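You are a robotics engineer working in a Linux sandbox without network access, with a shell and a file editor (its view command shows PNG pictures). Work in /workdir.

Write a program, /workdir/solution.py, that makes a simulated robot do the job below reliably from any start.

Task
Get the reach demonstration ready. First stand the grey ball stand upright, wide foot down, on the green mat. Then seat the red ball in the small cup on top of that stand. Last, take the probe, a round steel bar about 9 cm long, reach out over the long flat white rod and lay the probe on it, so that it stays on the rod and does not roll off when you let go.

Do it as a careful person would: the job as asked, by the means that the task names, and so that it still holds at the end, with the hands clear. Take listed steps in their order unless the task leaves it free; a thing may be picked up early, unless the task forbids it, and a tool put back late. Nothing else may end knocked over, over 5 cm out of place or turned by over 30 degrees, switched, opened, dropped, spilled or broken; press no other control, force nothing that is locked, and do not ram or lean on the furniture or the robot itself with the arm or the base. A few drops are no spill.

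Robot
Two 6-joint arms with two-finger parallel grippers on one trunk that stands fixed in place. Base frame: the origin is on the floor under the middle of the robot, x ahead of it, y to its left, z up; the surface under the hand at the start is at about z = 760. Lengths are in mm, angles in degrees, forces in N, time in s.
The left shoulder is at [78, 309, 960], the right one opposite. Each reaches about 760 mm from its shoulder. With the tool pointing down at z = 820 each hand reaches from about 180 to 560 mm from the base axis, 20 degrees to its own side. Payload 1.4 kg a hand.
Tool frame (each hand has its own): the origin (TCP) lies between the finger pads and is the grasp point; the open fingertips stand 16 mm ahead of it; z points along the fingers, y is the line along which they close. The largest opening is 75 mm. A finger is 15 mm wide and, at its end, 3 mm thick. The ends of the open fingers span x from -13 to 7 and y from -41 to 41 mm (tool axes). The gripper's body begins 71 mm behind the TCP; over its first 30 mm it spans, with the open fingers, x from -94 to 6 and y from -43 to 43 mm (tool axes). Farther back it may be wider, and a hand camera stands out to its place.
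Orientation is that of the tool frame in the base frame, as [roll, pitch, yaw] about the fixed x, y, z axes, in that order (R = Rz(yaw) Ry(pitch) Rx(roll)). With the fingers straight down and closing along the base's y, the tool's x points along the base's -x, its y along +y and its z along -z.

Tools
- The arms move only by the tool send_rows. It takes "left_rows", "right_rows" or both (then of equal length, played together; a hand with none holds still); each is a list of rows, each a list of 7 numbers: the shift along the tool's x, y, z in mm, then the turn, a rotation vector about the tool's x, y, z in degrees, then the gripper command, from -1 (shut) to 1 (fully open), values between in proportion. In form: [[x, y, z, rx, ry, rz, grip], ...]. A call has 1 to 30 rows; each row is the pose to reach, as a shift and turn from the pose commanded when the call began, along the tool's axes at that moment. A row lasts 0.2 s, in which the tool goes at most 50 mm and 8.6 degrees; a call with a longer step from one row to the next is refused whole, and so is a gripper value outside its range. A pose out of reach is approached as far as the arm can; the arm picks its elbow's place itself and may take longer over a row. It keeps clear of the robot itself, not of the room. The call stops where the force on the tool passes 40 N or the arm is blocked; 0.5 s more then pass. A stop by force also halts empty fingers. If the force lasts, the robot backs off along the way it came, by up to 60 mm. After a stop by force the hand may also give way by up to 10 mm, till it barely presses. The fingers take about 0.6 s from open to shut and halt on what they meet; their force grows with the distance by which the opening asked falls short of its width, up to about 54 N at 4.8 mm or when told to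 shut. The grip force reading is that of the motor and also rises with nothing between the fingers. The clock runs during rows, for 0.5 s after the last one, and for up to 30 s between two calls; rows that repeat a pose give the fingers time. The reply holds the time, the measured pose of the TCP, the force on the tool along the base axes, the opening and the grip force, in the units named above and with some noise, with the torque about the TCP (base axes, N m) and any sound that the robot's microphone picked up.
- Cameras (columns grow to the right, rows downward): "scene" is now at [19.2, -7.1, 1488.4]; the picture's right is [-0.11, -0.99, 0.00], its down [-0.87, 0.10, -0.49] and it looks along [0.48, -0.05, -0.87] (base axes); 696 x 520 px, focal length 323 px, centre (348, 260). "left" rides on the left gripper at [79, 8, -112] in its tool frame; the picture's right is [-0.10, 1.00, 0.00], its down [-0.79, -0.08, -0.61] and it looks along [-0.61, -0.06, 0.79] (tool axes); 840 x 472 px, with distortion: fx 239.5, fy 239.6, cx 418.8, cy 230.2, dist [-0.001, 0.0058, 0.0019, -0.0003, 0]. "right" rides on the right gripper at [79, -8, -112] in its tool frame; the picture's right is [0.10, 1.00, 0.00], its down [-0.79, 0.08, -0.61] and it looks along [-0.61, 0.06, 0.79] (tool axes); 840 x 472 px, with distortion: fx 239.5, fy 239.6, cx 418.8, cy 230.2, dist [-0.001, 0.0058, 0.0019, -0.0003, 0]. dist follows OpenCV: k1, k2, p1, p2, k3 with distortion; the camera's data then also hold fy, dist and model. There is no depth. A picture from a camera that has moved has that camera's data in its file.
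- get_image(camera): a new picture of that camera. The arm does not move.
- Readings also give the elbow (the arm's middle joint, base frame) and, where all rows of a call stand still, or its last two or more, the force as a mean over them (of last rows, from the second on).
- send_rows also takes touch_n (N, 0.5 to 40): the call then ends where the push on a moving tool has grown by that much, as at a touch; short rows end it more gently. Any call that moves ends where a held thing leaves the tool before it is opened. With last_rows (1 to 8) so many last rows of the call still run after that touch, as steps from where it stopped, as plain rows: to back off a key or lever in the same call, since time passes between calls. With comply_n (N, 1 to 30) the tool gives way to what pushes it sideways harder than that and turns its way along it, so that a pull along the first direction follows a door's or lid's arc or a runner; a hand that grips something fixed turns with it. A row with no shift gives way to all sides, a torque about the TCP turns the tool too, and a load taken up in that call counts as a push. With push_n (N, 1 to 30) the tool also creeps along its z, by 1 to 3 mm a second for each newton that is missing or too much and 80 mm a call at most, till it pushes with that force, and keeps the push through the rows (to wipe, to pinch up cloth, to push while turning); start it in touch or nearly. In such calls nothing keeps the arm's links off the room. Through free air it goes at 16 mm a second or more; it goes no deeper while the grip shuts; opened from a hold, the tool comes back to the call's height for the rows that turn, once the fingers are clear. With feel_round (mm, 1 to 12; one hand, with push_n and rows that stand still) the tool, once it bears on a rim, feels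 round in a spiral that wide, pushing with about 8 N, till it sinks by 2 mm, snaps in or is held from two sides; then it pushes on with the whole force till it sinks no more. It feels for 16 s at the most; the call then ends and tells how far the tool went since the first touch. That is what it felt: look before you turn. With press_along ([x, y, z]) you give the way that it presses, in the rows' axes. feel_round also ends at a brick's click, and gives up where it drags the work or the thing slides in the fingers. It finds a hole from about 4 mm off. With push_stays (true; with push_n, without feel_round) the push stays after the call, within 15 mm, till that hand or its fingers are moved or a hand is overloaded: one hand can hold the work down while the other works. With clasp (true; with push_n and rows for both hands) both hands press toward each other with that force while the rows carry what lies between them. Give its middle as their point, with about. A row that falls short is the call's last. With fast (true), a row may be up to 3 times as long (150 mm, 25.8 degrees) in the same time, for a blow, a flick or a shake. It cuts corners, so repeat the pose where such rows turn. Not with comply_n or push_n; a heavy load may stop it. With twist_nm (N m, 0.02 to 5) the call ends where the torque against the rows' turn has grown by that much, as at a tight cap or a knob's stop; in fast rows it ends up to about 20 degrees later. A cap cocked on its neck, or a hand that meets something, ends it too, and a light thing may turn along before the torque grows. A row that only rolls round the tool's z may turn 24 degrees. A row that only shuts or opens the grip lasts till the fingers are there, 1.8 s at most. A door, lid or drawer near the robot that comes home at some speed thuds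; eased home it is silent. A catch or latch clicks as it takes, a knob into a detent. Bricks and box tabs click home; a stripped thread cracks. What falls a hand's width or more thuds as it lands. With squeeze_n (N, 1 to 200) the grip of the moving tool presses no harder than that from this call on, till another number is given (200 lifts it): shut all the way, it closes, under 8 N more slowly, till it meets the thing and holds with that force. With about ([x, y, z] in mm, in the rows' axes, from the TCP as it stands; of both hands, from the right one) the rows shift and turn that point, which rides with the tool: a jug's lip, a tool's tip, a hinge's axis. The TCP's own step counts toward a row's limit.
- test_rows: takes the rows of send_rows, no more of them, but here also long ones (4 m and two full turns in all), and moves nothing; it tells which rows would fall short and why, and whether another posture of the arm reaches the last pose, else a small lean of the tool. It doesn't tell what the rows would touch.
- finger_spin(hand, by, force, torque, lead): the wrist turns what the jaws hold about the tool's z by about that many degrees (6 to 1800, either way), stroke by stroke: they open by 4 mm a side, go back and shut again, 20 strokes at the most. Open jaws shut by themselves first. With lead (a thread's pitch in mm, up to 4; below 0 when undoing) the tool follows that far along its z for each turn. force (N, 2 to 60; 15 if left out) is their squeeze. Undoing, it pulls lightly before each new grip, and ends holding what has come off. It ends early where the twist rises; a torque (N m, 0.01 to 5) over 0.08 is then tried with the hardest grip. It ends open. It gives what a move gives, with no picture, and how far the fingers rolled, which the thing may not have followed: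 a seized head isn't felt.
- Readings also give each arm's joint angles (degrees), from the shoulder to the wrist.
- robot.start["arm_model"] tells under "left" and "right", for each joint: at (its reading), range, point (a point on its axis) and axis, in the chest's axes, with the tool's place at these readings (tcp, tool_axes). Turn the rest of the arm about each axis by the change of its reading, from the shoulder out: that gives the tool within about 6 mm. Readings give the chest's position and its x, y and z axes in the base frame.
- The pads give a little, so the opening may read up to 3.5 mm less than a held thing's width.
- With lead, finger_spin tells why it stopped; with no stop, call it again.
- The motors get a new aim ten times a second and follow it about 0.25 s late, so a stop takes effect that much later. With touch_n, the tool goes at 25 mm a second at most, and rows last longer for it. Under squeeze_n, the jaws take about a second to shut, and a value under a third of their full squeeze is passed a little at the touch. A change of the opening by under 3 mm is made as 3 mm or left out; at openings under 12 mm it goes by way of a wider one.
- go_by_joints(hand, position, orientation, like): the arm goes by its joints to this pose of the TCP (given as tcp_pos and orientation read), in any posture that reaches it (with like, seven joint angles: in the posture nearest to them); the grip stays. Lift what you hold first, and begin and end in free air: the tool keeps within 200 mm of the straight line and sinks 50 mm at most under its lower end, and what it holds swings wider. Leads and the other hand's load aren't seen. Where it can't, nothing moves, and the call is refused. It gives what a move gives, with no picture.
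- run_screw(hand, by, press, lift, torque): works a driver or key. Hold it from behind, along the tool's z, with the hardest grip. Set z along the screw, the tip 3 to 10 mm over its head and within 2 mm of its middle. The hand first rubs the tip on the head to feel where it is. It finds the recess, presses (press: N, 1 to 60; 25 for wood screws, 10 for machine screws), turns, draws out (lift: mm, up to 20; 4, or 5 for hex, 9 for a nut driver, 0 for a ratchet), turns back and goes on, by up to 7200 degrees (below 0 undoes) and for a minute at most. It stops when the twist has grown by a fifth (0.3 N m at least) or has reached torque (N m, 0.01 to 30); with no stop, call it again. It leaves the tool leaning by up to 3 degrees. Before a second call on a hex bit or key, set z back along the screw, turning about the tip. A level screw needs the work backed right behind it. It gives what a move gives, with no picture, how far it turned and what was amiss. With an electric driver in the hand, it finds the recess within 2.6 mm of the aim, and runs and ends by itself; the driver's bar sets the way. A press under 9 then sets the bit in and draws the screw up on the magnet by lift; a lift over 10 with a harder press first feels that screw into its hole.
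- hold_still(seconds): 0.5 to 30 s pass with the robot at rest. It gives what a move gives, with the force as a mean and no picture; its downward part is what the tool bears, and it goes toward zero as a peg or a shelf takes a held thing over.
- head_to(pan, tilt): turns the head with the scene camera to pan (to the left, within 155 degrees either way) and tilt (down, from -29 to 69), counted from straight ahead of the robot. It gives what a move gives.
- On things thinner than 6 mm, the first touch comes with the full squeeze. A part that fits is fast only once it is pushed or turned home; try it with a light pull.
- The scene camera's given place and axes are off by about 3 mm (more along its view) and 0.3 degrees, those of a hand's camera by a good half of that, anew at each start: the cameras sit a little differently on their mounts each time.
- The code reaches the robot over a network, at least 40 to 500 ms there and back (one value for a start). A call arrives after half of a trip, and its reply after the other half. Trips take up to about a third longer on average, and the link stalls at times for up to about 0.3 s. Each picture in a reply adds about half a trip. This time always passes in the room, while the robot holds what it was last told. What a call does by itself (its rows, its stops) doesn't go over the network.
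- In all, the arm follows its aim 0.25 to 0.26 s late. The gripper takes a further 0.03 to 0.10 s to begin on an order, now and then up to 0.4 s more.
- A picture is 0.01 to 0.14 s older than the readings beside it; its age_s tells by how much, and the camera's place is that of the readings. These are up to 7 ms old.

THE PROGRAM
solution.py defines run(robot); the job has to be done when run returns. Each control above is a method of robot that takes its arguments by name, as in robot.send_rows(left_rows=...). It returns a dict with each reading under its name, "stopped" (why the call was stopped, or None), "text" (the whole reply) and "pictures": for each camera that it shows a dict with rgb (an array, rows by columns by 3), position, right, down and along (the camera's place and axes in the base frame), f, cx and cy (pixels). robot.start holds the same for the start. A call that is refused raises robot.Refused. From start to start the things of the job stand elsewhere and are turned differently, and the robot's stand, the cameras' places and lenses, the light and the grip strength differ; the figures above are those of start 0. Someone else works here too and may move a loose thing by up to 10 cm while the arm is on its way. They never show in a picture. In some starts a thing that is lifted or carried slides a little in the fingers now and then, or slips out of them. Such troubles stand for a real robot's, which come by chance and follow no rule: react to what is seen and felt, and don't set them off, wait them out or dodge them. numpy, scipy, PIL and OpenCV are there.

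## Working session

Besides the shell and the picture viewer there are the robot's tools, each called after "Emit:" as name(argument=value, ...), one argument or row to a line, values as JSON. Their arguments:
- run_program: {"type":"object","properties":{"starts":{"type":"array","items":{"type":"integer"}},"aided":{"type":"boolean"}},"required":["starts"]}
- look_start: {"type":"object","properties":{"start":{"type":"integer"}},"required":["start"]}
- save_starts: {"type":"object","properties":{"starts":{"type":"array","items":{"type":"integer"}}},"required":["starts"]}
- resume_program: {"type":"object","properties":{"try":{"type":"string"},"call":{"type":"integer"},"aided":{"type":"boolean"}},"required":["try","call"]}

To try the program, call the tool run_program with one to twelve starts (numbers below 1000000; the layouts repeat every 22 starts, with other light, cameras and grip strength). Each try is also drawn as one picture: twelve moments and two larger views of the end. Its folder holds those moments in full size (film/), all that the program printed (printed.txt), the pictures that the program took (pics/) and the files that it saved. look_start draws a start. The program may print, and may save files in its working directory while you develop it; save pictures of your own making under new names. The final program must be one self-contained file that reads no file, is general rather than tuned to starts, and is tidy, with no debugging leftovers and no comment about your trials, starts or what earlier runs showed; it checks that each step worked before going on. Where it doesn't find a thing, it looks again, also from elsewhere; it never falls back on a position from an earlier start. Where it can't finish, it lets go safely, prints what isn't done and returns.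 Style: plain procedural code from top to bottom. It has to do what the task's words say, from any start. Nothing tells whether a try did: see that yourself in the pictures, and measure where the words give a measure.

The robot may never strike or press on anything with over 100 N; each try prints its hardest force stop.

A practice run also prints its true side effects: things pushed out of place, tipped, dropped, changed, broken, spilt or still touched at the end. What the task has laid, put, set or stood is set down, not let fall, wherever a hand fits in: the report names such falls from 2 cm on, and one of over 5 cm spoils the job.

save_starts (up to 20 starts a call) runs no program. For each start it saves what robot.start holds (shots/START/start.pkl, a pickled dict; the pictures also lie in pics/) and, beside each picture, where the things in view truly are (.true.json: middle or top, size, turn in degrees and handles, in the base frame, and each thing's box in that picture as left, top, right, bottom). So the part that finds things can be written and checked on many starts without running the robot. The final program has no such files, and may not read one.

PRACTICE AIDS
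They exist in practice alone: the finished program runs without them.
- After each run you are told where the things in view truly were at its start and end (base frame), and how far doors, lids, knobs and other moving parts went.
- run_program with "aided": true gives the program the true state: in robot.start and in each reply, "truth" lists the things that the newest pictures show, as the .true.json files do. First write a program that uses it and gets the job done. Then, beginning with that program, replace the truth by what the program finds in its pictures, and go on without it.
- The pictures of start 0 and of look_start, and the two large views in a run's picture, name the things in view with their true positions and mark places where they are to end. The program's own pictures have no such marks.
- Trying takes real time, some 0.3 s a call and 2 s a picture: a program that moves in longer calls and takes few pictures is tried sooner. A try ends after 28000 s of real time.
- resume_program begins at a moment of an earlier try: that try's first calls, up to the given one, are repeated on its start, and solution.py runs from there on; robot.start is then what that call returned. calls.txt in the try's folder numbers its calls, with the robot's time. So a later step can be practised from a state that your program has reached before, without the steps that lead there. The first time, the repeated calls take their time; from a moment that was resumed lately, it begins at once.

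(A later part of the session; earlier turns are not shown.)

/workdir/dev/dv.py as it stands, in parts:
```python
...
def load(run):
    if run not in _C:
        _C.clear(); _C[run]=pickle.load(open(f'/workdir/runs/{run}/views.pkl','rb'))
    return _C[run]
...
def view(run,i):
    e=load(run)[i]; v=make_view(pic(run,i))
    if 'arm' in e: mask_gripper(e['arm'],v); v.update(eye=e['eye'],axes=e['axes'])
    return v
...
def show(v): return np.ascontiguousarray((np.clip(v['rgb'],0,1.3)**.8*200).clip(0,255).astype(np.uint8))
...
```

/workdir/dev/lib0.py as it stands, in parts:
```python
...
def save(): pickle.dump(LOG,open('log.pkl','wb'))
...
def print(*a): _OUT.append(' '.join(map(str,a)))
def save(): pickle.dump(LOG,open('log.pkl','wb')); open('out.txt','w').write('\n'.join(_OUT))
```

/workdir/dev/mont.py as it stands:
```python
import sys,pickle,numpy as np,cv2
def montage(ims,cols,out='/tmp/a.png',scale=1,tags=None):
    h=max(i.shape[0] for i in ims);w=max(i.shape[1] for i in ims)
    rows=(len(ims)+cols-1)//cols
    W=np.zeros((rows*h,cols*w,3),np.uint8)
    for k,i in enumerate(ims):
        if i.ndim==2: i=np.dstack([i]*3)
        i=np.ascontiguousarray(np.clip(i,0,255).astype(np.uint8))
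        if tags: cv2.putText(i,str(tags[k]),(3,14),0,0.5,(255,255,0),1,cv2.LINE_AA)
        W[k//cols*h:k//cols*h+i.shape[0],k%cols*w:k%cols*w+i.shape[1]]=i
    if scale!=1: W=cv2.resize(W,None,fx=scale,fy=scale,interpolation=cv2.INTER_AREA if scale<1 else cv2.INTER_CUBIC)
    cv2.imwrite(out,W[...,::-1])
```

```bash
cd /workdir/dev && cat src/p2_vision.py; cat wrap.py; cat mk.sh; cat sm.sh
```

```text
# ---------------------------------------------------------------- pictures

def make_view(picture):
    """An undistorted picture, scaled so that the table is about 1 in every colour, and its camera."""
    lens = np.array([[picture["f"], 0, picture["cx"]], [0, picture.get("fy", picture["f"]), picture["cy"]], [0, 0, 1]])
    distortion = np.array(picture.get("dist", np.zeros(5)), float)
    rgb = np.asarray(picture["rgb"], np.float32)
    seen = cv2.undistort(np.ones(rgb.shape[:2], np.float32), lens, distortion) > 0.99
    rgb = cv2.GaussianBlur(cv2.undistort(rgb, lens, distortion), (0, 0), 0.6)
    level = rgb.min(2)
    low, high = np.percentile(level, [70, 90])
    rgb /= rgb[(level >= low) & (level <= high)].mean(0) + 1
    u, _, v = np.linalg.svd(np.array([picture["right"], picture["down"], picture["along"]], float).T)
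    r, g, b = cv2.split(cv2.GaussianBlur(rgb, (0, 0), 1))
    return {"rgb": rgb, "lens": lens, "axes": u @ v, "eye": np.array(picture["position"], float),
            "seen": ndimage.binary_erosion(seen, iterations=3).astype(np.float32),
            "green": (g - r > 0.25 * (g + r + 0.07)) & (g > 0.6 * b)}


def project(view, points):
    local = (points - view["eye"]) @ view["axes"]
    return (local / np.maximum(local[..., 2:], 1)) @ view["lens"][:2].T


def rays(view, pixels):
    """Directions, in the camera's axes, in which these pixels look."""
    return np.concatenate([pixels, np.ones(pixels.shape[:-1] + (1,))], -1) @ np.linalg.inv(view["lens"]).T


def paint(image, view, ends, radius, value):
    """Paint over the part of the image that shows a round-ended bar between two points."""
    a, b = np.round(project(view, np.array(ends))).astype(int).tolist()
    depth = np.mean((ends - view["eye"]) @ view["axes"][:, 2])
    cv2.line(image, a, b, value, int(2 * radius * view["lens"][0, 0] / max(depth, 100)) + 4)


def on_plane(view, pixels, z):
    way = rays(view, pixels) @ view["axes"].T
    return view["eye"] + way * (z - view["eye"][2]) / np.minimum(way[..., 2:], -1e-3)


def sample(image, pixels):
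    flat = pixels.reshape(-1, 2)
    values = ndimage.map_coordinates(image, [flat[:, 1], flat[:, 0]], order=1, prefilter=False)
    return values.reshape(pixels.shape[:-1])


def slopes(image, blur):
    return [ndimage.gaussian_filter(image, blur, order=order) for order in ((0, 1), (1, 0))]


def from_above(view, image, centre, yaw, half, step):
    """The image laid on the level plane through centre, with its columns running along yaw."""
    count = np.round(np.array(half) / step).astype(int)
    along, across = step * toward(yaw), step * toward(yaw + 90)
    corner = centre - count[0] * along - count[1] * across
    warp = view["lens"] @ view["axes"].T @ np.stack([along, across, corner - view["eye"]], 1)
    size = tuple(int(n) for n in 2 * count + 1)
    flat = cv2.warpPerspective(image, warp, size, flags=cv2.INTER_LINEAR | cv2.WARP_INVERSE_MAP)
    flat[np.add.outer(warp[2, 1] * np.arange(size[1]), warp[2, 0] * np.arange(size[0])) + warp[2, 2] < 1] = 0
    return flat, lambda row, column: corner + column * along + row * across


def box_mean(image, step, size, offset=(0, 0)):
    """For each cell of a view from above, the mean over a box of that size at that offset from it."""
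    cells = tuple(2 * int(s / step / 2) + 1 for s in size)
    shift = np.float32([[1, 0, -offset[0] / step], [0, 1, -offset[1] / step]])
    return cv2.warpAffine(cv2.blur(image, cells), shift, image.shape[1::-1])


def outline(mask, image):
    """Sub-pixel edge points round a mask, their outward normals and the image's value just outside."""
    mask = mask.astype(np.uint8)
    rows, columns = np.nonzero(mask - cv2.erode(mask, np.ones((3, 3), np.uint8)))
    normals = -np.stack([s[rows, columns] for s in slopes(mask.astype(np.float32), 2)], 1)
    normals /= length(normals)[:, None] + 1e-9
    points = np.stack([columns, rows], 1).astype(float)
    offsets = np.arange(-2.5, 5.1, 0.5)
    profile = sample(image, points[:, None] + offsets[:, None] * normals[:, None])
    rise = np.maximum(np.diff(profile), 0) ** 3 + 1e-12
    middle = rise @ (offsets[1:] - 0.25) / rise.sum(1)
    return points + middle[:, None] * normals, normals, profile[:, -1]


# ---------------------------------------------------------------- the mat

def in_frame(thing, points):
    """Points in the own axes of the mat or the rod: along its length, and across."""
    return ((points - thing["centre"]) @ turn("z", thing["yaw"]))[..., :2]


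def inside_mat(mat, points):
    """How far points lie inside the mat's edge."""
    return (MAT_HALF - np.abs(in_frame(mat, points))).min(-1)


def mat_edges(view):
    """Pixels where the mat borders on the bright table, and their outward normals."""
    green = cv2.morphologyEx(view["green"].astype(np.uint8), cv2.MORPH_OPEN, np.ones((3, 3), np.uint8))
    points, normals, outside = outline(green, view["rgb"][..., 0])
    keep = (outside > 0.5) & (sample(view["seen"], points) > 0.99)
    return points[keep], normals[keep]


def grid_lines(view):
    """Pixels on the mat's bright grid lines, and their normals."""
    image = np.log(view["rgb"][..., 1] + view["rgb"][..., 2] + 0.1)
    dx, dy, xx, xy, yy = (ndimage.gaussian_filter(image, 0.9, order=o) for o in ((0, 1), (1, 0), (0, 2), (1, 1), (2, 0)))
    spread = np.hypot((xx - yy) / 2, xy)
    curve = (xx + yy) / 2 - spread
    angle = (np.arctan2(2 * xy, xx - yy) + np.pi) / 2
    shift = (dx * np.cos(angle) + dy * np.sin(angle)) / np.maximum(-curve, 1e-6)
    inner = cv2.erode(view["green"].astype(np.uint8), np.ones((5, 5), np.uint8)) * view["seen"] > 0
    rows, columns = np.nonzero(inner & (curve < -0.013) & (np.abs(shift) < 0.55) & (np.abs(curve + 2 * spread) < -0.35 * curve))
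    normals = np.stack([np.cos(angle[rows, columns]), np.sin(angle[rows, columns])], 1)
    return np.stack([columns, rows], 1) + normals * shift[rows, columns, None], normals


def find_mat(view):
    """The mat in a scene picture. Its "whole" tells whether enough of its edge was in view."""
    count, labels, stats, _ = cv2.connectedComponentsWithStats(view["green"].astype(np.uint8))
    if count < 2 or stats[1:, cv2.CC_STAT_AREA].max() < 500:
        return None
    rows, columns = np.nonzero(labels == 1 + stats[1:, cv2.CC_STAT_AREA].argmax())
    area = on_plane(view, np.stack([columns, rows], 1).astype(float), MAT_Z)
    centre, size, yaw = cv2.minAreaRect(area[:, :2].astype(np.float32))
    mat = {"centre": np.r_[centre, MAT_Z], "yaw": yaw + 90 * (size[0] < size[1])}
    edge = on_plane(view, mat_edges(view)[0], MAT_Z)
    for tolerance in (15, 8, 5, 5):
        local = in_frame(mat, edge)
        beyond = np.abs(local) - MAT_HALF
        side, gap = beyond.argmax(1), beyond.max(1)
        normal = np.sign(local) * np.eye(2)[side]
        near = np.abs(gap) < tolerance
        slope = np.c_[normal, local[:, 0] * normal[:, 1] - local[:, 1] * normal[:, 0], np.ones(len(gap))]
        dx, dy, spin, _ = np.linalg.lstsq(slope[near], gap[near], rcond=None)[0]
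        mat = {"centre": mat["centre"] + turn("z", mat["yaw"]) @ [dx, dy, 0], "yaw": mat["yaw"] + np.degrees(spin)}
    sides = [(near & (normal @ way > 0)).sum() for way in ([1, 0], [-1, 0], [0, 1], [0, -1])]
    mat["whole"] = sorted(sides)[1] > 30 and np.abs(np.sort(size) - 2 * np.sort(MAT_HALF)).max() < 30
    return mat


# ---------------------------------------------------------------- the other things

def red_balls(view):
    """Centre of every round red patch, placed by the ball's known size."""
    r, g, b = cv2.split(view["rgb"])
    redness = r - np.maximum(g, b)
    red = (redness > 0.4 * r + 0.04) & (g < 1.6 * b + 0.1) & (b < 1.6 * g + 0.1)
    count, labels, stats, _ = cv2.connectedComponentsWithStats(red.astype(np.uint8))
    balls = []
    for k in 1 + np.flatnonzero(stats[1:, cv2.CC_STAT_AREA] >= 20):
        left, top, width, height, _ = stats[k]
        left, top = max(left - 8, 0), max(top - 8, 0)
        window = np.s_[top:top + height + 16, left:left + width + 16]
        points = outline(ndimage.binary_fill_holes(labels[window] == k), -redness[window])[0] + [left, top]
        ways = rays(view, points)
        ways /= length(ways)[:, None]
        weight = 1e-3 + sample(view["seen"], points)
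        for tolerance in (3, 2, 1, 0.6, 0.6, 0.6):
            axis = np.linalg.lstsq(ways * weight[:, None], weight, rcond=None)[0]
            radius = np.arccos(min(1 / length(axis), 1 - 1e-6))
            gap = (np.arccos(np.clip(ways @ axis / length(axis), -1, 1)) - radius) * view["lens"][0, 0]
            weight = (1e-3 + sample(view["seen"], points)) / (1 + (np.minimum(gap, 0) / tolerance) ** 2)
        if np.mean(np.abs(gap) < 1) > 0.4:
            balls.append(view["eye"] + view["axes"] @ axis / length(axis) * BALL_R / np.sin(radius))
    return balls


def find_ball(view, mat, near, within):
    """The red ball that lies on the mat or the table closest to that place."""
    found = []
    for centre in red_balls(view):
        way = centre - view["eye"]
        lying = on_plane(view, project(view, centre), MAT_Z + BALL_R)
        if inside_mat(mat, lying) < 0:
            lying = on_plane(view, project(view, centre), TABLE_Z + BALL_R)
        if abs(length(lying - view["eye"]) / length(way) - 1) < 0.06 + length(way) / 5000:
            found.append(lying)
    found = [ball for ball in found if length(ball - near) < within]
    return {"centre": min(found, key=lambda ball: length(ball - near))} if found else None


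def edge_match(view, slope, points, outward, faint):
    """How well the picture's edges run along these outline points: 1 for all, 0 for none."""
    pixels = project(view, points)
    tangent = project(view, points + outward) - pixels
    tangent /= length(tangent)[..., None] + 1e-9
    dx, dy = sample(slope[0], pixels), sample(slope[1], pixels)
    along = dx * tangent[..., 0] + dy * tangent[..., 1]
    match = (dx ** 2 + dy ** 2 - 2 * along ** 2) / (dx ** 2 + dy ** 2 + faint ** 2)
    return (match * sample(view["seen"], pixels)).mean(-1)


def stand_match(view, slope, feet, tops, faint):
    """Edge match of stands with their foot's and their rim's centre at these places."""
    ring = toward(np.arange(0, 360, 18))
    runs = ring @ turn("z", 90).T
    axis = tops - feet
    side = np.cross(axis, feet - view["eye"])
    side *= COLUMN_R / length(side)[:, None]
    column = np.stack([feet + h * axis + s * side for h in (0.45, 0.6, 0.75, 0.9) for s in (-1, 1)], 1)
    return (0.5 * edge_match(view, slope, feet[:, None] + FOOT_R * ring + [0, 0, 2], runs, faint)
            + 0.3 * edge_match(view, slope, tops[:, None] + COLUMN_R * ring, runs, faint)
            + 0.2 * edge_match(view, slope, column, axis[:, None] / STAND_H, faint))


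def square(half, step):
    """Level offsets that fill a square."""
    x, y = np.meshgrid(*2 * [np.arange(-half, half + step / 2, step)])
    return np.stack([x.ravel(), y.ravel(), 0 * x.ravel()], 1)


def find_stand(view, mat, near, within):
    """The upright stand near that place: the centres of its foot, of its rim and of where it is gripped."""
    r, g, b = cv2.split(view["rgb"])
    grey = ((r > 0.12) & (r < 0.75) & (g < 1.4 * r + 0.02) & (b > 0.95 * r) & (b < 1.7 * r + 0.02)) * view["seen"]
    level = np.log(r + 0.25)
    upright = np.array([0, 0, STAND_H])
    feet = near + square(within, 3)
    feet[:, 2] = TABLE_Z + (MAT_Z - TABLE_Z) * np.clip(inside_mat(mat, feet) / FOOT_R / 2 + 0.7, 0, 1)
    feet = feet[sample(grey, project(view, feet + upright / 2)) > 0.5]
    inner = np.r_[18 * toward(np.arange(0, 360, 45)) + [0, 0, 5], np.outer([0.3, 0.5, 0.7, 0.8], upright)]
    filled = sample(grey, project(view, feet[:, None] + inner)).mean(1)
    feet, filled = feet[filled > 0.6], filled[filled > 0.6]
    if not len(feet):
        return None
    blur = max(1.0, 2 * view["lens"][0, 0] / length(near - view["eye"]))
    foot = feet[np.argmax(filled * stand_match(view, slopes(level, blur), feet, feet + upright, 0.05 / blur))]
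    top, slope = foot + upright, slopes(level, 0.8)
    for step in (1.2, 0.4):
        tries = square(3 * step, step)
        shift = tries[np.argmax(stand_match(view, slope, foot + tries, top + tries, 0.08))]
        foot, top = foot + shift, top + shift
        if abs(inside_mat(mat, foot)) < FOOT_R + 8:
            top = top + tries[np.argmax(stand_match(view, slope, foot + 0 * tries, top + tries, 0.08))]
            foot = foot + tries[np.argmax(stand_match(view, slope, foot + tries, top + 0 * tries, 0.08))]
    score = stand_match(view, slope, foot[None], top[None], 0.03)[0]
    return {"foot": foot, "top": top, "centre": foot + 0.72 * (top - foot), "score": score} if score > 0.4 else None


def bends(level, step, blur):
    """Second derivatives of a view from above, along its rows and across them, per square mm."""
    return [ndimage.gaussian_filter(level, blur / step, order=order) / step ** 2 for order in ((0, 2), (2, 0))]


def probe_match(flat, step):
    """Views from above in which a short thin bar along the rows stands out from quiet surroundings."""
    level, barred, seen = cv2.split(flat)
    along, across = (cv2.GaussianBlur(bend ** 2, (0, 0), 1.5 / step) for bend in bends(level, step, max(1.2, 0.7 * step)))
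    busy = (along + across) / (along + across + 0.008 ** 2)
    lengthwise = across / (2 * along + across + 0.008 ** 2)
    smooth, gauge = cv2.GaussianBlur(level, (0, 0), 1 / step), np.ones((2 * int(14.5 / step) + 1, 1), np.uint8)
    relief = cv2.morphologyEx(smooth, cv2.MORPH_CLOSE, gauge) - cv2.morphologyEx(smooth, cv2.MORPH_OPEN, gauge)
    thin = relief ** 2 / (relief ** 2 + 0.09 ** 2)

    def mean(image, size, offset, unseen):
        return box_mean(image * seen + unseen * (1 - seen), step, size, offset)

    body = np.minimum(*(mean(lengthwise * thin - 2 * barred, (44, 16), (s, 0), 0.2) for s in (-23, 23)))
    whole = mean(busy * thin, (92, 18), (0, 0), 0.2)
    beside = sum(mean(busy + 1.5 * barred, (88, 8), (0, s), 0.2) for s in (-18, 18))
    beyond = sum(mean(busy, (10, 16), (s, 0), 0.2) for s in (-60, 60))
    return (body + whole) / 2 - 0.3 * beside - 0.25 * beyond


def rims_match(flat, step):
    """Views from above in which two thin bright ridges run along the rows, as far apart as the rod's rims."""
    level, _, seen = cv2.split(flat)
    ridge = np.tanh(-bends(level, step, 1.0)[1] / 0.05) * seen
    left, right = (box_mean(ridge, step, (80, 0), (0, s)) for s in (-19, 19))
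    return (np.minimum(left, right) + left + right) / 3


def rod_match(flat, step):
    """Views from above in which two thin lines along the rows enclose a plain strip, whiter than the table."""
    level, white, seen = cv2.split(flat)
    piece = 2 * ROD_HALF - 14
    dy = box_mean(slopes(level, 1.2 / step)[1] / step, step, (30, 0))
    line = dy ** 2 / (dy ** 2 + 0.006 ** 2) * seen
    rims = np.minimum(*(box_mean(line, step, (piece, 7), (0, s)) for s in (-19, 19)))
    strip = box_mean(white * seen * (1 - line), step, (piece, 18))
    beside = sum(box_mean(line, step, (piece, 10), (0, s)) for s in (-34, 34))
    lighter = box_mean(level, step, (10, 18)) - np.maximum(*(box_mean(level, step, (10, 8), (0, s)) for s in (-32, 32)))
    return (rims - 0.25 * beside + 0.4 * box_mean(np.tanh(lighter / 0.04) * seen, step, (piece, 0))) * strip


def best_bar(view, layers, match, near, half, step, yaws):
    """The place and yaw, first coarsely and then finely, at which a match function is highest."""
    yaw_step = yaws[1] - yaws[0]
    for _ in range(2):
        tries = []
        for yaw in yaws:
            flat, place = from_above(view, layers, near, yaw, np.add(half[0], half[1]), step)
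            score = match(flat, step)
            border = np.round(np.array(half[1]) / step).astype(int)
            score = score[border[1]:-border[1], border[0]:-border[0]]
            row, column = np.unravel_index(score.argmax(), score.shape)
            tries.append({"score": score.max(), "centre": place(row + border[1], column + border[0]), "yaw": yaw})
        best = max(tries, key=lambda bar: bar["score"])
        near, half, step = best["centre"], (np.minimum(half[0], (12, 6)), half[1]), step / 2
        yaws = best["yaw"] + yaw_step * np.linspace(-0.8, 0.8, 9)
    return best


def bar_layers(view):
    """The logarithm of the red, where no probe can be (black, base plate, out of reach), and what is seen."""
    ground = on_plane(view, np.moveaxis(np.indices(view["seen"].shape)[::-1], 0, -1).astype(float), TABLE_Z)[..., :2]
    far = np.minimum(*(length(ground - arm_base(hand)[:2]) for hand in SIDE)) > 780
    barred = far | (np.abs(ground) < PLATE_HALF).all(-1) | ((view["rgb"].max(2) < 0.22) & ~view["green"])
    return np.dstack([np.log(view["rgb"][..., 0] + 0.25), barred, cv2.erode(view["seen"], np.ones((7, 7)))]).astype(np.float32)


def find_probe(view, mat, near, within):
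    """The centre and yaw of the probe near that place. A wide search has to be surer of it."""
    step, least = (1.2, 0.13) if within < 100 else (2.0, 0.27)
    near = np.r_[near[:2], TABLE_Z + PROBE_R]
    probe = best_bar(view, bar_layers(view), probe_match, near, ((within, within), (70, 32)), step, np.arange(0, 180, 10))
    return probe if probe["score"] > least else None


def laid_probe(view, rod):
    """The probe, if it lies along the rod: the strip between the rims is dark for just its length."""
    centre = np.r_[rod["centre"][:2], ROD_FLOOR_Z + PROBE_R / 2]
    flat, place = from_above(view, bar_layers(view), centre, rod["yaw"], (ROD_HALF + 40, 12), 2.0)
    level = flat[..., 0].mean(0, keepdims=True)
    middle = np.maximum(*(box_mean(level, 2.0, (26, 0), (s, 0)) for s in (-26, 26)))
    ends = np.minimum(*(box_mean(level, 2.0, (16, 0), (s, 0)) for s in (-62, 62)))
    darker = (ends - np.maximum(middle, box_mean(level, 2.0, (26, 0))))[0, 40:-40]
    probe = {"centre": place(6, 40 + darker.argmax()), "yaw": rod["yaw"], "score": darker.max()}
    return probe if probe["score"] > 0.13 else None


def find_rod(view, near):
    """The centre and yaw of the rod."""
    grey = view["rgb"].mean(2)
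    layers = np.dstack([np.log(grey + 0.05), grey > 0.55, cv2.erode(view["seen"], np.ones((5, 5)))]).astype(np.float32)
    rod = best_bar(view, layers, rod_match, np.r_[near[:2], ROD_TOP_Z - 2], ((350, 350), (ROD_HALF, 45)), 2.5, np.arange(0, 180, 2))
    return rod if rod["score"] > 0.2 else None


def find_rims(view, near, yaw):
    """The middle line of the rod, seen from close by, about that place and yaw."""
    rims = best_bar(view, bar_layers(view), rims_match, np.r_[near[:2], ROD_TOP_Z], ((1, 22), (45, 25)), 0.7, yaw + np.arange(-6, 7, 1.5))
    return rims if rims["score"] > 0.5 else None




# ================= DEV =================
import pickle as _pk, traceback as _tb, time as _time
np.set_printoptions(precision=1, suppress=True, linewidth=200)
_OUT, _VIEWS, _T, _S = [], [], {}, {"t": 0, "depth": 0}
def _log(*a): _OUT.append(f"{_S['t']:6.1f} " + " ".join(str(x) for x in a))
def _tr(n): return np.array(_T[n]["centre"], float) if n in _T else np.full(3, np.nan)
class _Spy:
    def __init__(s, r):
        s._r, s.start, s.Refused = r, r.start, r.Refused
        for t in r.start.get("truth", []): _T[t["name"]] = t
    def __getattr__(s, n):
        f = getattr(s._r, n)
        def g(**k):
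            r = f(**k)
            _S["t"] = r.get("time", _S["t"])
            for t in r.get("truth", []):
                o = _T.get(t["name"])
                if o and "centre" in t and length(np.subtract(o["centre"], t["centre"])) > 2.5 and t["name"] in ("white rod", "green grid mat"): _log("MOVED", t["name"], o["centre"], t["centre"])
                _T[t["name"]] = t
            if r.get("stopped"): _log("STOP", n, r["stopped"], r.get("left_width"), r.get("right_width"))
            if "hear" in r.get("text", "") or "sound" in r.get("text", ""): _log("SOUND", [l for l in r["text"].splitlines() if "hear" in l or "sound" in l][0][:100])
            if n == "get_image":
                p = dict(r["pictures"][k["camera"]]); p["rgb"] = cv2.imencode(".png", np.ascontiguousarray(p["rgb"]))[1]
                _VIEWS.append({"cam": k["camera"], "pic": p, "r": _S.get("r"), "t": _S["t"], "truth": {a: b for a, b in _T.items() if "key" not in a}})
            elif "left_tcp_pos" in r: _S["r"] = {a: b for a, b in r.items() if a not in ("pictures", "truth", "text")}
            return r
        return g
def _wrap(name, after):
    f = globals()[name]
    def g(*a, **k):
        r = f(*a, **k); after(r, *a, **k); return r
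    globals()[name] = g
def _look(r, arm, mat):
    _VIEWS[-1].update(eye=r["eye"], axes=r["axes"], arm={k: v for k, v in arm.items() if k != "robot"}, mat=mat)
    _log(f"look#{len(_VIEWS)-1}", arm["hand"], r["fitted"], "err", arm["error"], "sd", np.sqrt(np.diag(arm["doubt"]))[:3], "at", true_pose(arm))
_wrap("look", _look)
def _off(): return _S.get("off", np.zeros(3))
def _mat(r, v):
    if r:
        if "green grid mat" in _T: _S["off"] = (r["centre"] - _tr("green grid mat")) * [1, 1, 0]
        _log("mat", r["centre"], round(r["yaw"], 2), r["whole"], "off", _off())
_wrap("find_mat", _mat)
_wrap("find_mount", lambda r, arm, *a: _log("mount", arm["hand"], r))
_wrap("find_stand", lambda r, *a: _log(f" stand#{len(_VIEWS)-1}", r and (r["foot"], "lean", (r["top"] - r["foot"])[:2], round(r["score"], 2), "vs", (r["foot"] + r["top"]) / 2 - _off() - _tr("grey ball stand"))))
_wrap("find_ball", lambda r, *a: _log(f" ball#{len(_VIEWS)-1}", r and (r["centre"], "vs", r["centre"] - _off() - _tr("red ball"))))
_wrap("seated_ball", lambda r, *a: _log(" seated", bool(r)))
_wrap("held_ball", lambda r, arm, v, h: _log(" held", h, None if r is None else (in_hand(arm, r), "vs", r - _off() - _tr("red ball"))))
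_wrap("find_probe", lambda r, *a: _log(f" probe#{len(_VIEWS)-1}", r and (r["centre"], round(r["yaw"], 1), round(r["score"], 2), "vs", r["centre"] - _off() - _tr("steel probe"), round(wrap(r["yaw"] - _T.get("steel probe", {}).get("yaw", np.nan), 180), 1))))
_wrap("find_rod", lambda r, *a: _log(f" rod#{len(_VIEWS)-1}", r and (r["centre"], round(r["yaw"], 1), round(r["score"], 2), "vs", in_frame(r, _tr("white rod") + _off()), round(wrap(r["yaw"] - _T.get("white rod", {}).get("yaw", np.nan), 180), 1))))
_wrap("find_rims", lambda r, *a: _log(f" rims#{len(_VIEWS)-1}", r and (r["centre"], round(r["yaw"], 1), round(r["score"], 2), "vs", in_frame(r, _tr("white rod") + _off()), round(wrap(r["yaw"] - _T.get("white rod", {}).get("yaw", np.nan), 180), 1))))
_wrap("laid_probe", lambda r, *a: _log(" laid", r and round(r["score"], 2)))
_wrap("move", lambda r, arm, *p, **k: _log("  move", r, p[-1], "miss", (true_pose(arm) - p[-1])[:3], "w", arm["width"]) if not r or p[-1][2] < 880 else None)
_wrap("settle", lambda r, arm, p, *a, **k: _log("  settle", r, "miss", (true_pose(arm) - p)[:3], "lead", np.round((arm["command"] - arm["joints"]) / JOINT_FRICTION, 1)))
_wrap("set_opening", lambda r, arm, w: _log("  open", w, "->", arm["width"], true_pose(arm)))
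_wrap("choose", lambda r, *a: _log("CHOOSE", r[0] and r[0]["hand"], r[1], r[2]))
_run = run
def run(robot):
    try: _run(_Spy(robot))
    except Exception: print(_tb.format_exc()[-900:])
    print("t", _S["t"], "pics", len(_VIEWS), "tries", sum("CHOOSE" in l for l in _OUT), "stops", sum("STOP" in l for l in _OUT))
    import re
    open("out.txt", "w").write(re.sub(r"array\(|np\.float\d+\(|[(),']", "", "\n".join(_OUT))); _pk.dump(_VIEWS, open("views.pkl", "wb"))
#!/bin/bash
cd /workdir/dev; cat src/p*.py > ../solution.py; [ "$1" = final ] || cat wrap.py >> ../solution.py; python -c "import ast;ast.parse(open('/workdir/solution.py').read())" && wc ../solution.py
#!/bin/bash
# short summary of runs: sm.sh 015
for d in /workdir/runs/$1_start*; do echo "== ${d##*/}"; grep "CHOOSE\|STOP\|MOVED\|None\|SOUND\|move False" $d/out.txt | grep -v "laid None" | sed -E 's/ +/ /g' | cut -c1-${2:-120}; done
```

```bash
cd /workdir && ls runs | tail -20; cat runs/015_start39/out.txt; cat runs/015_start39/printed.txt; cat runs/015_start39/calls.txt | cut -c1-400; ls runs/015_start39 runs/015_start39/*/
```

```text
012_start19
012_start2
012_start21
012_start3
013_start0
013_start4
013_start6
013_start7
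014_start10
014_start11
014_start14
014_start15
014_start8
014_start9
015_start16
015_start18
015_start20
015_start24
015_start39
015_start41
   1.1 mat [-92.5 -79.8 763. ] -425.41 False off [-605.5 -607.8    0. ]The robot refused a call: it found no way there; nothing moved
Not done: stand on the mat, ball in the cup, probe on the rod
t 1.1 pics 1 tries 0 stops 0
1 1.1 s head_to
2 1.2 s get_image
runs/015_start39:
calls.txt
film
film.png
out.txt
pics
printed.txt
solution.py
views.pkl

runs/015_start39/film/:
00_0s.png
01_0s.png
02_0s.png
03_1s.png
04_1s.png
05_1s.png
06_1s.png
07_1s.png
08_1s.png
09_2s.png
10_2s.png
11_2s.png

runs/015_start39/pics/:
000_left.json
000_left.png
000_right.json
000_right.png
000_scene.json
000_scene.png
002_scene.json
002_scene.png
```

```bash
cd /workdir && grep -n "CHOOSE" runs/015_start16/out.txt; awk '/CHOOSE/{c++} c>=3' runs/015_start16/out.txt | sed -E 's/ +/ /g' | cut -c1-170 | tail -60
```

```text
14:  70.7 CHOOSE left [440.7 104.4 806.6 -30.   15.    0. ] [511.4  29.3 808.9 -30.   15.    0. ]
41: 115.1 CHOOSE left [484.1 -92.8 783.9 -45.   30.    0. ] [509.4  32.2 842.1 -60.   20.    0. ]
82: 191.6 CHOOSE right [ 648.6 -361.   777.4    8.    30.    -4. ] [ 367.7 -178.   780.4   84.4   30.     0. ]
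98: 217.5 CHOOSE right [ 707.4 -383.2  776.3    8.    45.    -4. ] [ 367.6 -179.2  779.3   84.4   45.     0. ]
 191.6 CHOOSE right [ 648.6 -361. 777.4 8. 30. -4. ] [ 367.7 -178. 780.4 84.4 30. 0. ]
 200.4 move True [ 603.3 -361.9 855.2 8. 30. -4. ] miss [-1.2 -0.1 -1.4] w 75.1
 201.6 open 40 -> 40.0 [ 602.6 -362. 854.3 8.1 29.8 -3.9]
 201.6 look#29 right True err [ 2.1 4.8 0.1 1.9 0.6 -0.4 -2.1] sd [0.5 0.7 0.8] at [ 603.7 -359.9 853.9 8.1 30. -3.1]
 201.6 probe#29 [ 658.5 -361.9 768. ] 4.0 0.52 vs [ 5.3 -1.4 0. ] -3.0
 205.4 move True [ 630.4 -360.5 816.3 4. 30. -4. ] miss [ 0.3 -0.5 -0. ] w 40.0
 205.4 settle True miss [ 0.3 -0.5 -0. ] lead [ 1.4 1. -0.9 -0.4 -1.4 -0.8]
 205.4 look#30 right True err [ 2.5 2.9 -1.1 1.8 0.7 -0.4 -2.2] sd [0.6 0.9 0.7] at [ 631. -362.9 815.1 3.8 30. -3.8]
 205.4 probe#30 [ 697.6 -380.4 768. ] 12.0 0.19 vs [-16.7 1.2 0. ] 5.0
 214.4 open 75.0 -> 75.1 [ 297.8 -326.1 999.9 -6.4 0.4 0.1]
 217.5 mat [689.2 -35.6 763. ] -0.02 True off [3.2 4.4 0. ]
 217.5 stand#31 [516. 29.9 763. ] lean [0. 0.] 0.72 vs [4.7 0.5 0. ]
 217.5 seated True
 217.5 rod#31 [ 365.4 -201.8 766. ] 84.4 0.94 vs [ 7.7 -4.1] 0.4
 217.5 laid None
 217.5 probe#31 [ 715.7 -382.6 768. ] 8.0 0.42 vs [ 1.5 -1. 0. ] 1.0
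 217.5 CHOOSE right [ 707.4 -383.2 776.3 8. 45. -4. ] [ 367.6 -179.2 779.3 84.4 45. 0. ]
 226.3 move True [ 643.7 -387.6 839.8 8. 45. -4. ] miss [-1.1 0.8 -1.3] w 75.1
 227.5 open 40 -> 40.0 [ 645.9 -387.3 841.3 8. 45.4 -4.1]
 227.5 look#32 right True err [ 2.3 4.6 -1.7 0.5 0.9 0.3 -0.9] sd [0.8 1.2 0.7] at [ 645.7 -385.6 840.7 8. 45.3 -4.5]
 227.5 probe#32 [ 728. -382.8 768. ] 8.0 0.49 vs [13.7 -1.3 0. ] 1.0
 231.4 move True [ 687.8 -385.6 808.1 8. 45. -4. ] miss [-0.5 -1. 0.1] w 40.0
 231.4 settle True miss [-0.5 -1. 0.1] lead [ 1.1 1.4 -3.1 4.3 -0.1 -1.6]
 231.4 look#33 right True err [ 3.2 2.8 -2.5 0.4 0.8 0.3 -0.9] sd [1. 1.7 0.7] at [ 688.2 -388.4 807.4 7.8 45.2 -4.3]
 231.4 probe#33 [ 734.2 -379.9 768. ] 10.0 0.47 vs [19.9 1.7 0. ] 3.0
 235.4 move True [ 725.8 -380.8 776.3 10. 45. -4. ] miss [1.5 0.8 2.7] w 40.0
 244.6 settle False miss [0.9 0.7 1.7] lead [ 0.5 1.6 2.6 -2.8 -0.6 -0.2]
 245.9 open 0 -> 14.8 [ 727.7 -377.2 777.5 10.4 45.4 -3.4]
 248.1 move True [ 727.7 -377.2 805.5 10.4 45.4 -3.4] miss [ -6.1 0.5 -17.4] w 14.8
 258.3 move True [ 367.6 -179.2 809.7 84.4 45.4 0. ] miss [-1.5 -0.6 -1.4] w 14.8
 258.3 look#34 right True err [ 2.8 0.5 0.9 -0. 0.5 0.4 -0.6] sd [1.2 1.7 0.9] at [ 365.7 -182.1 811.7 84.1 45.1 -0.1]
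 258.3 rims#34 [ 368.4 -210.6 768. ] 83.8 0.81 vs [16.2 -0.1] -0.2
 261.1 move True [ 371.7 -179.6 796.7 83.8 45.4 0. ] miss [-3.7 -1.1 -3.2] w 14.8
 262.5 settle True miss [-0.2 -0.2 -1.4] lead [ 0.6 -1.1 -1. -1.4 3.1 0.2]
 262.5 look#35 right True err [ 2.6 0.4 0.9 -0. 0.5 0.3 -0.6] sd [1.2 1.6 0.7] at [ 371.3 -179.9 795.2 83.4 45.1 0.3]
 262.5 rims#35 [ 368.4 -210.7 768. ] 83.8 0.71 vs [16.2 -0.1] -0.2
 264.6 move True [ 371.7 -179.6 796.7 83.8 45.4 0. ] miss [ 0.2 -1.6 -1.3] w 14.8
 266.0 settle True miss [-0.6 -0.7 -0.6] lead [ 0.7 -1.2 -1.1 0.2 3.1 1.1]
 267.5 move True [ 371.7 -179.6 788.7 83.8 45.4 0. ] miss [-4.8 -1.8 -4.4] w 14.8
 270.4 settle True miss [-0.8 0.1 -1. ] lead [ 0.3 -1.5 -0.3 -4.1 2.6 -0.5]
 272.5 move True [ 371.7 -179.6 778.7 83.8 45.4 0. ] miss [-2.9 -1.4 0.2] w 14.8
 272.5 settle True miss [-2.9 -1.4 0.2] lead [-0.5 1.3 0.8 -5.3 1.6 1.7]
 274.1 open 23 -> 22.6 [ 369. -180.6 779.4 83.5 45.1 0.7]
 277.7 move True [ 362.7 -244.1 842.9 83.5 45.1 0.7] miss [-0.9 0.3 0.8] w 22.6
 284.2 open 75.0 -> 75.1 [ 284.4 -213.7 997.5 21.1 -0.6 -0.3]
 287.6 mat [689.2 -35.6 763. ] -0.02 True off [3.2 4.4 0. ]
 287.6 stand#36 [516. 29.9 763. ] lean [0. 0.] 0.72 vs [4.7 0.5 0. ]
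 287.6 seated True
 287.6 rod#36 [ 365.5 -200.6 766. ] 84.4 0.58 vs [ 6.3 -3.2] 0.4
 287.6 laid 0.37
```

View /workdir/runs/015_start39/pics/002_scene.png

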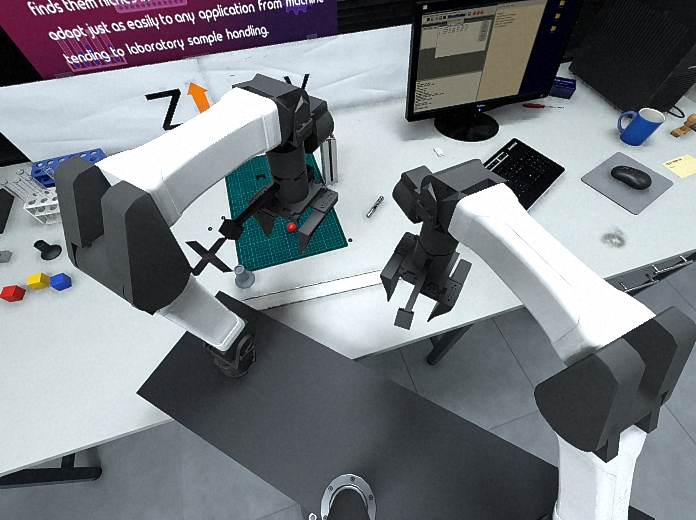

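View /workdir/runs/015_start16/film.png

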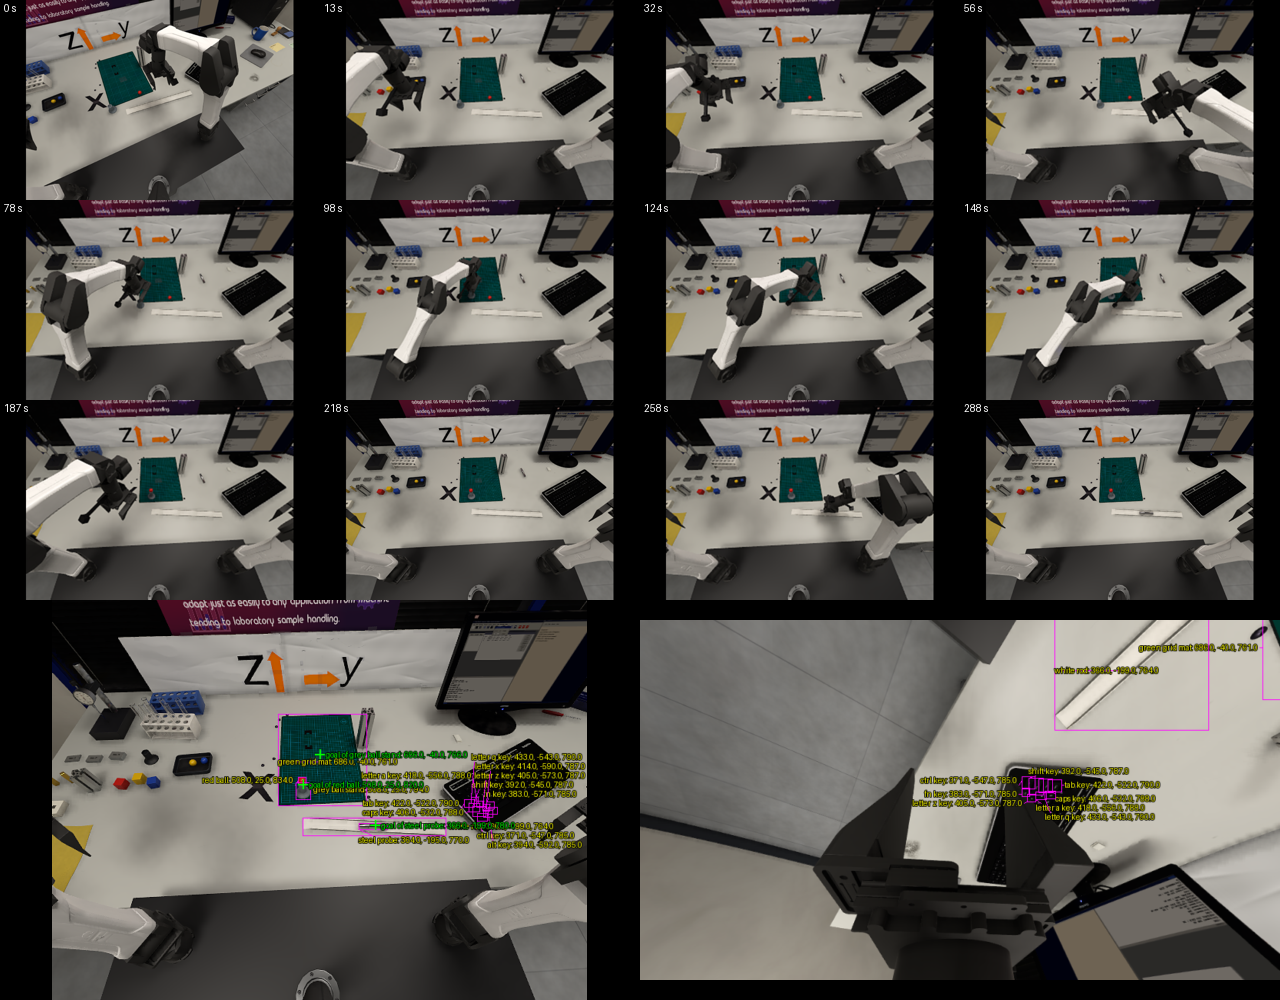

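```bash
cd /workdir/dev && cat dv.py && cat t_tilt.py && cat t_slide.py
```

```text
import pickle,json,glob,time,sys,os,numpy as np
src=''.join(open(f).read() for f in sorted(glob.glob('/workdir/dev/src/p*.py'))); exec(src)
from mont import montage
np.set_printoptions(precision=1,suppress=True,linewidth=170)
_C={}
def load(run):
    if run not in _C:
        _C.clear(); _C[run]=pickle.load(open(f'/workdir/runs/{run}/views.pkl','rb'))
    return _C[run]
def pic(run,i):
    e=load(run)[i]; p=dict(e['pic']); p['rgb']=cv2.imdecode(p['rgb'],1); return p
def view(run,i):
    e=load(run)[i]; v=make_view(pic(run,i))
    if 'arm' in e: mask_gripper(e['arm'],v); v.update(eye=e['eye'],axes=e['axes'])
    return v
def runmat(run): return next(e['mat'] for e in load(run) if 'mat' in e)
def off(run):
    return (runmat(run)['centre']-load(run)[-1]['truth']['green grid mat']['centre'])*[1,1,0]
def true(run,i,name):
    t=load(run)[i]['truth'][name]; return np.array(t['centre'],float)+off(run),t['yaw']
def show(v): return np.ascontiguousarray((np.clip(v['rgb'],0,1.3)**.8*200).clip(0,255).astype(np.uint8))
def arms_at(run,i):
    L=load(run); A=[]
    for h in SIDE:
        a=dict([e['arm'] for e in L[:i] if 'arm' in e and e['arm']['hand']==h][-1]); read(a,L[i]['r']); A.append(a)
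    return A
def scene_at(run,i):
    v=view(run,i); sc={"view": v, "mat": runmat(run), "stand": None, "ball": None, "probe": None, "rod": None}; A=arms_at(run,i); note_things(sc,v,A); return A,sc
def heights(room):
    h=(room['distance']==0).sum(-1)*CELL; return cv2.resize(cv2.applyColorMap((h*1.45).clip(0,255).astype(np.uint8)[::-1,::-1].copy(),cv2.COLORMAP_TURBO)[...,::-1].copy(),None,fx=4,fy=4,interpolation=cv2.INTER_NEAREST)
from dv import *
for run in sorted(os.path.basename(os.path.dirname(p)) for p in glob.glob(f'/workdir/runs/{sys.argv[1]}*/views.pkl')):
    L=load(run); first=True
    if 'green grid mat' not in L[-1]['truth']: continue
    for i,e in enumerate(L):
        if 'arm' not in e: first=True; continue
        a=e['arm']; p=true_pose(a)
        if a['grip']==-1 and 5<a['width']<18:
            c,y=true(run,i,'steel probe'); t=e['truth']['steel probe']
            if first:
                c0,y0=true(run,i-1,'steel probe'); tk=a.get('taken_at',p); first=False
                pad=tk[:3]+tool_axes(tk)@[0,0,((c0-tk[:3])@tool_axes(tk))[2]]
                print(f"\n{run} pad along {in_frame({'centre':c0,'yaw':y0},pad)[0]:.1f} depth {((c0-tk[:3])@tool_axes(tk))[2]:.1f} pitch {tk[4]:.0f} F {e['r'][a['hand']+'_gripper_force']:.0f}",end='')
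            print(f" | t{e['t']:.0f} tilt {t.get('tilt')} z {t['foot_top_z'][0]:.0f}",end='')
from dv import *
for run in sorted(os.path.basename(os.path.dirname(p)) for p in glob.glob(f'/workdir/runs/{sys.argv[1]}*/views.pkl')):
    L=load(run)
    if 'green grid mat' not in L[-1]['truth']: continue
    out=[];prev=None
    for i,e in enumerate(L):
        if 'arm' not in e: prev=None; continue
        a=e['arm']; p=true_pose(a)
        if a['grip']==-1 and a['width']>5 and 'taken_at' in a:
            name=min(('grey ball stand','red ball','steel probe'),key=lambda n:length(true(run,i,n)[0]-p[:3]) if n in e['truth'] else 1e9)
            now=in_hand(a,true(run,i,name)[0])
            if prev is None:
                t=a['taken_at']; then=(true(run,i-1,name)[0]-t[:3])@tool_axes(t)
                d=now-then; out.append(f"{name.split()[-1]}#{i} {np.round(d[[0,2]]).astype(int)}"+(f" tilt {e['truth'][name].get('tilt')}" if e['truth'][name].get('tilt') and name!='red ball' else ''))
            elif length(now-prev)>2.5: out.append(f"+#{i} {np.round((now-prev)[[0,2]]).astype(int)}")
            prev=now
    print(run[:4]+run[9:],'; '.join(out))
```

```bash
cd /workdir/dev && python t_tilt.py 01; echo; python - <<'E'
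from dv import *
run='015_start16'
ims=[]
for i in (32,33,34,35):
    v=view(run,i); ims.append(show(v)[60:420,220:620]); print(load(run)[i]['truth']['steel probe'])
from PIL import Image
Image.fromarray(np.vstack([np.hstack(ims[:2]),np.hstack(ims[2:])])).resize((1200,1080)).save('/tmp/a.png')
E
```

```text
012_start2 pad along -12.2 depth -38.3 pitch 29 F 60 | t184 tilt 13 z 779
012_start2 pad along -10.4 depth -25.2 pitch 24 F 60 | t247 tilt 83 z 780
012_start2 pad along -9.4 depth -23.2 pitch 24 F 60 | t309 tilt 109 z 779
012_start2 pad along -13.4 depth -21.3 pitch 24 F 61 | t368 tilt 113 z 780
012_start21 pad along -382.3 depth 34.9 pitch -1 F 59 | t251 tilt 1 z 774
012_start21 pad along -407.0 depth -17.3 pitch 8 F 60 | t329 tilt 51 z 772
012_start21 pad along -417.6 depth 8.4 pitch 4 F 60 | t416 tilt 45 z 772
012_start21 pad along -388.4 depth 34.2 pitch -1 F 60 | t488 tilt 70 z 772
012_start3 pad along 204.4 depth 31.6 pitch 4 F 59 | t187 tilt 15 z 783
012_start3 pad along 205.4 depth 26.9 pitch 4 F 59 | t239 tilt 25 z 782
012_start3 pad along 203.4 depth 26.7 pitch 4 F 59 | t292 tilt 30 z 781
013_start0 pad along -244.6 depth 59.6 pitch 5 F 54 | t241 tilt 10 z 788 | t245 tilt 10 z 775
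013_start4 pad along -260.8 depth -10.5 pitch 9 F 54 | t272 tilt 67 z 783 | t274 tilt 66 z 776
013_start6 pad along -312.2 depth -18.0 pitch 14 F 53 | t206 tilt 2 z 787 | t210 tilt 1 z 778
013_start7 pad along 204.1 depth 15.5 pitch 9 F 57 | t240 tilt 9 z 785 | t246 tilt 9 z 776
014_start10 pad along 1.1 depth 9.9 pitch 5 F 57 | t339 tilt 1 z 787 | t342 tilt 0 z 781
014_start11 pad along -2.8 depth 11.7 pitch 20 F 59 | t259 tilt 12 z 784 | t263 tilt 11 z 774
014_start14 pad along 2.0 depth 19.1 pitch -20 F 51 | t240 tilt 9 z 804 | t245 tilt 11 z 776
014_start15 pad along 0.4 depth 12.4 pitch 10 F 55 | t212 tilt 17 z 780 | t219 tilt 17 z 776
014_start15 pad along -1.5 depth 15.1 pitch -0 F 55 | t308 tilt 38 z 786
014_start8 pad along -0.6 depth 13.1 pitch 5 F 60 | t204 tilt 11 z 783 | t207 tilt 12 z 771
014_start9 pad along 0.3 depth 13.1 pitch 25 F 53 | t286 tilt 6 z 785 | t290 tilt 6 z 776
015_start16 pad along -11.5 depth -3.2 pitch 45 F 58 | t258 tilt 99 z 792 | t262 tilt 99 z 776
015_start18 pad along 2.2 depth 12.2 pitch 15 F 57 | t212 tilt 9 z 788 | t219 tilt 9 z 779
015_start20 pad along 5.3 depth 9.3 pitch 15 F 50 | t260 tilt 7 z 783 | t270 tilt 7 z 771
015_start24 pad along 6.4 depth 9.3 pitch 30 F 60 | t241 tilt 12 z 789 | t246 tilt 12 z 777
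015_start41 pad along 0.6 depth 9.3 pitch 10 F 56 | t168 tilt 14 z 789 | t172 tilt 14 z 777
{'name': 'steel probe', 'centre': [711.0, -386.0, 768.0], 'size': [88.0, 16.0, 16.0], 'yaw': -173.0, 'tilt': 91, 'foot_top_z': [760.0, 776.0]}
{'name': 'steel probe', 'centre': [711.0, -386.0, 768.0], 'size': [88.0, 16.0, 16.0], 'yaw': -173.0, 'tilt': 91, 'foot_top_z': [760.0, 776.0]}
{'name': 'steel probe', 'centre': [362.0, -197.0, 802.0], 'size': [88.0, 16.0, 16.0], 'yaw': -95.0, 'tilt': 99, 'foot_top_z': [792.0, 811.0]}
{'name': 'steel probe', 'centre': [367.0, -195.0, 785.0], 'size': [88.0, 16.0, 16.0], 'yaw': -95.0, 'tilt': 99, 'foot_top_z': [776.0, 795.0]}
```

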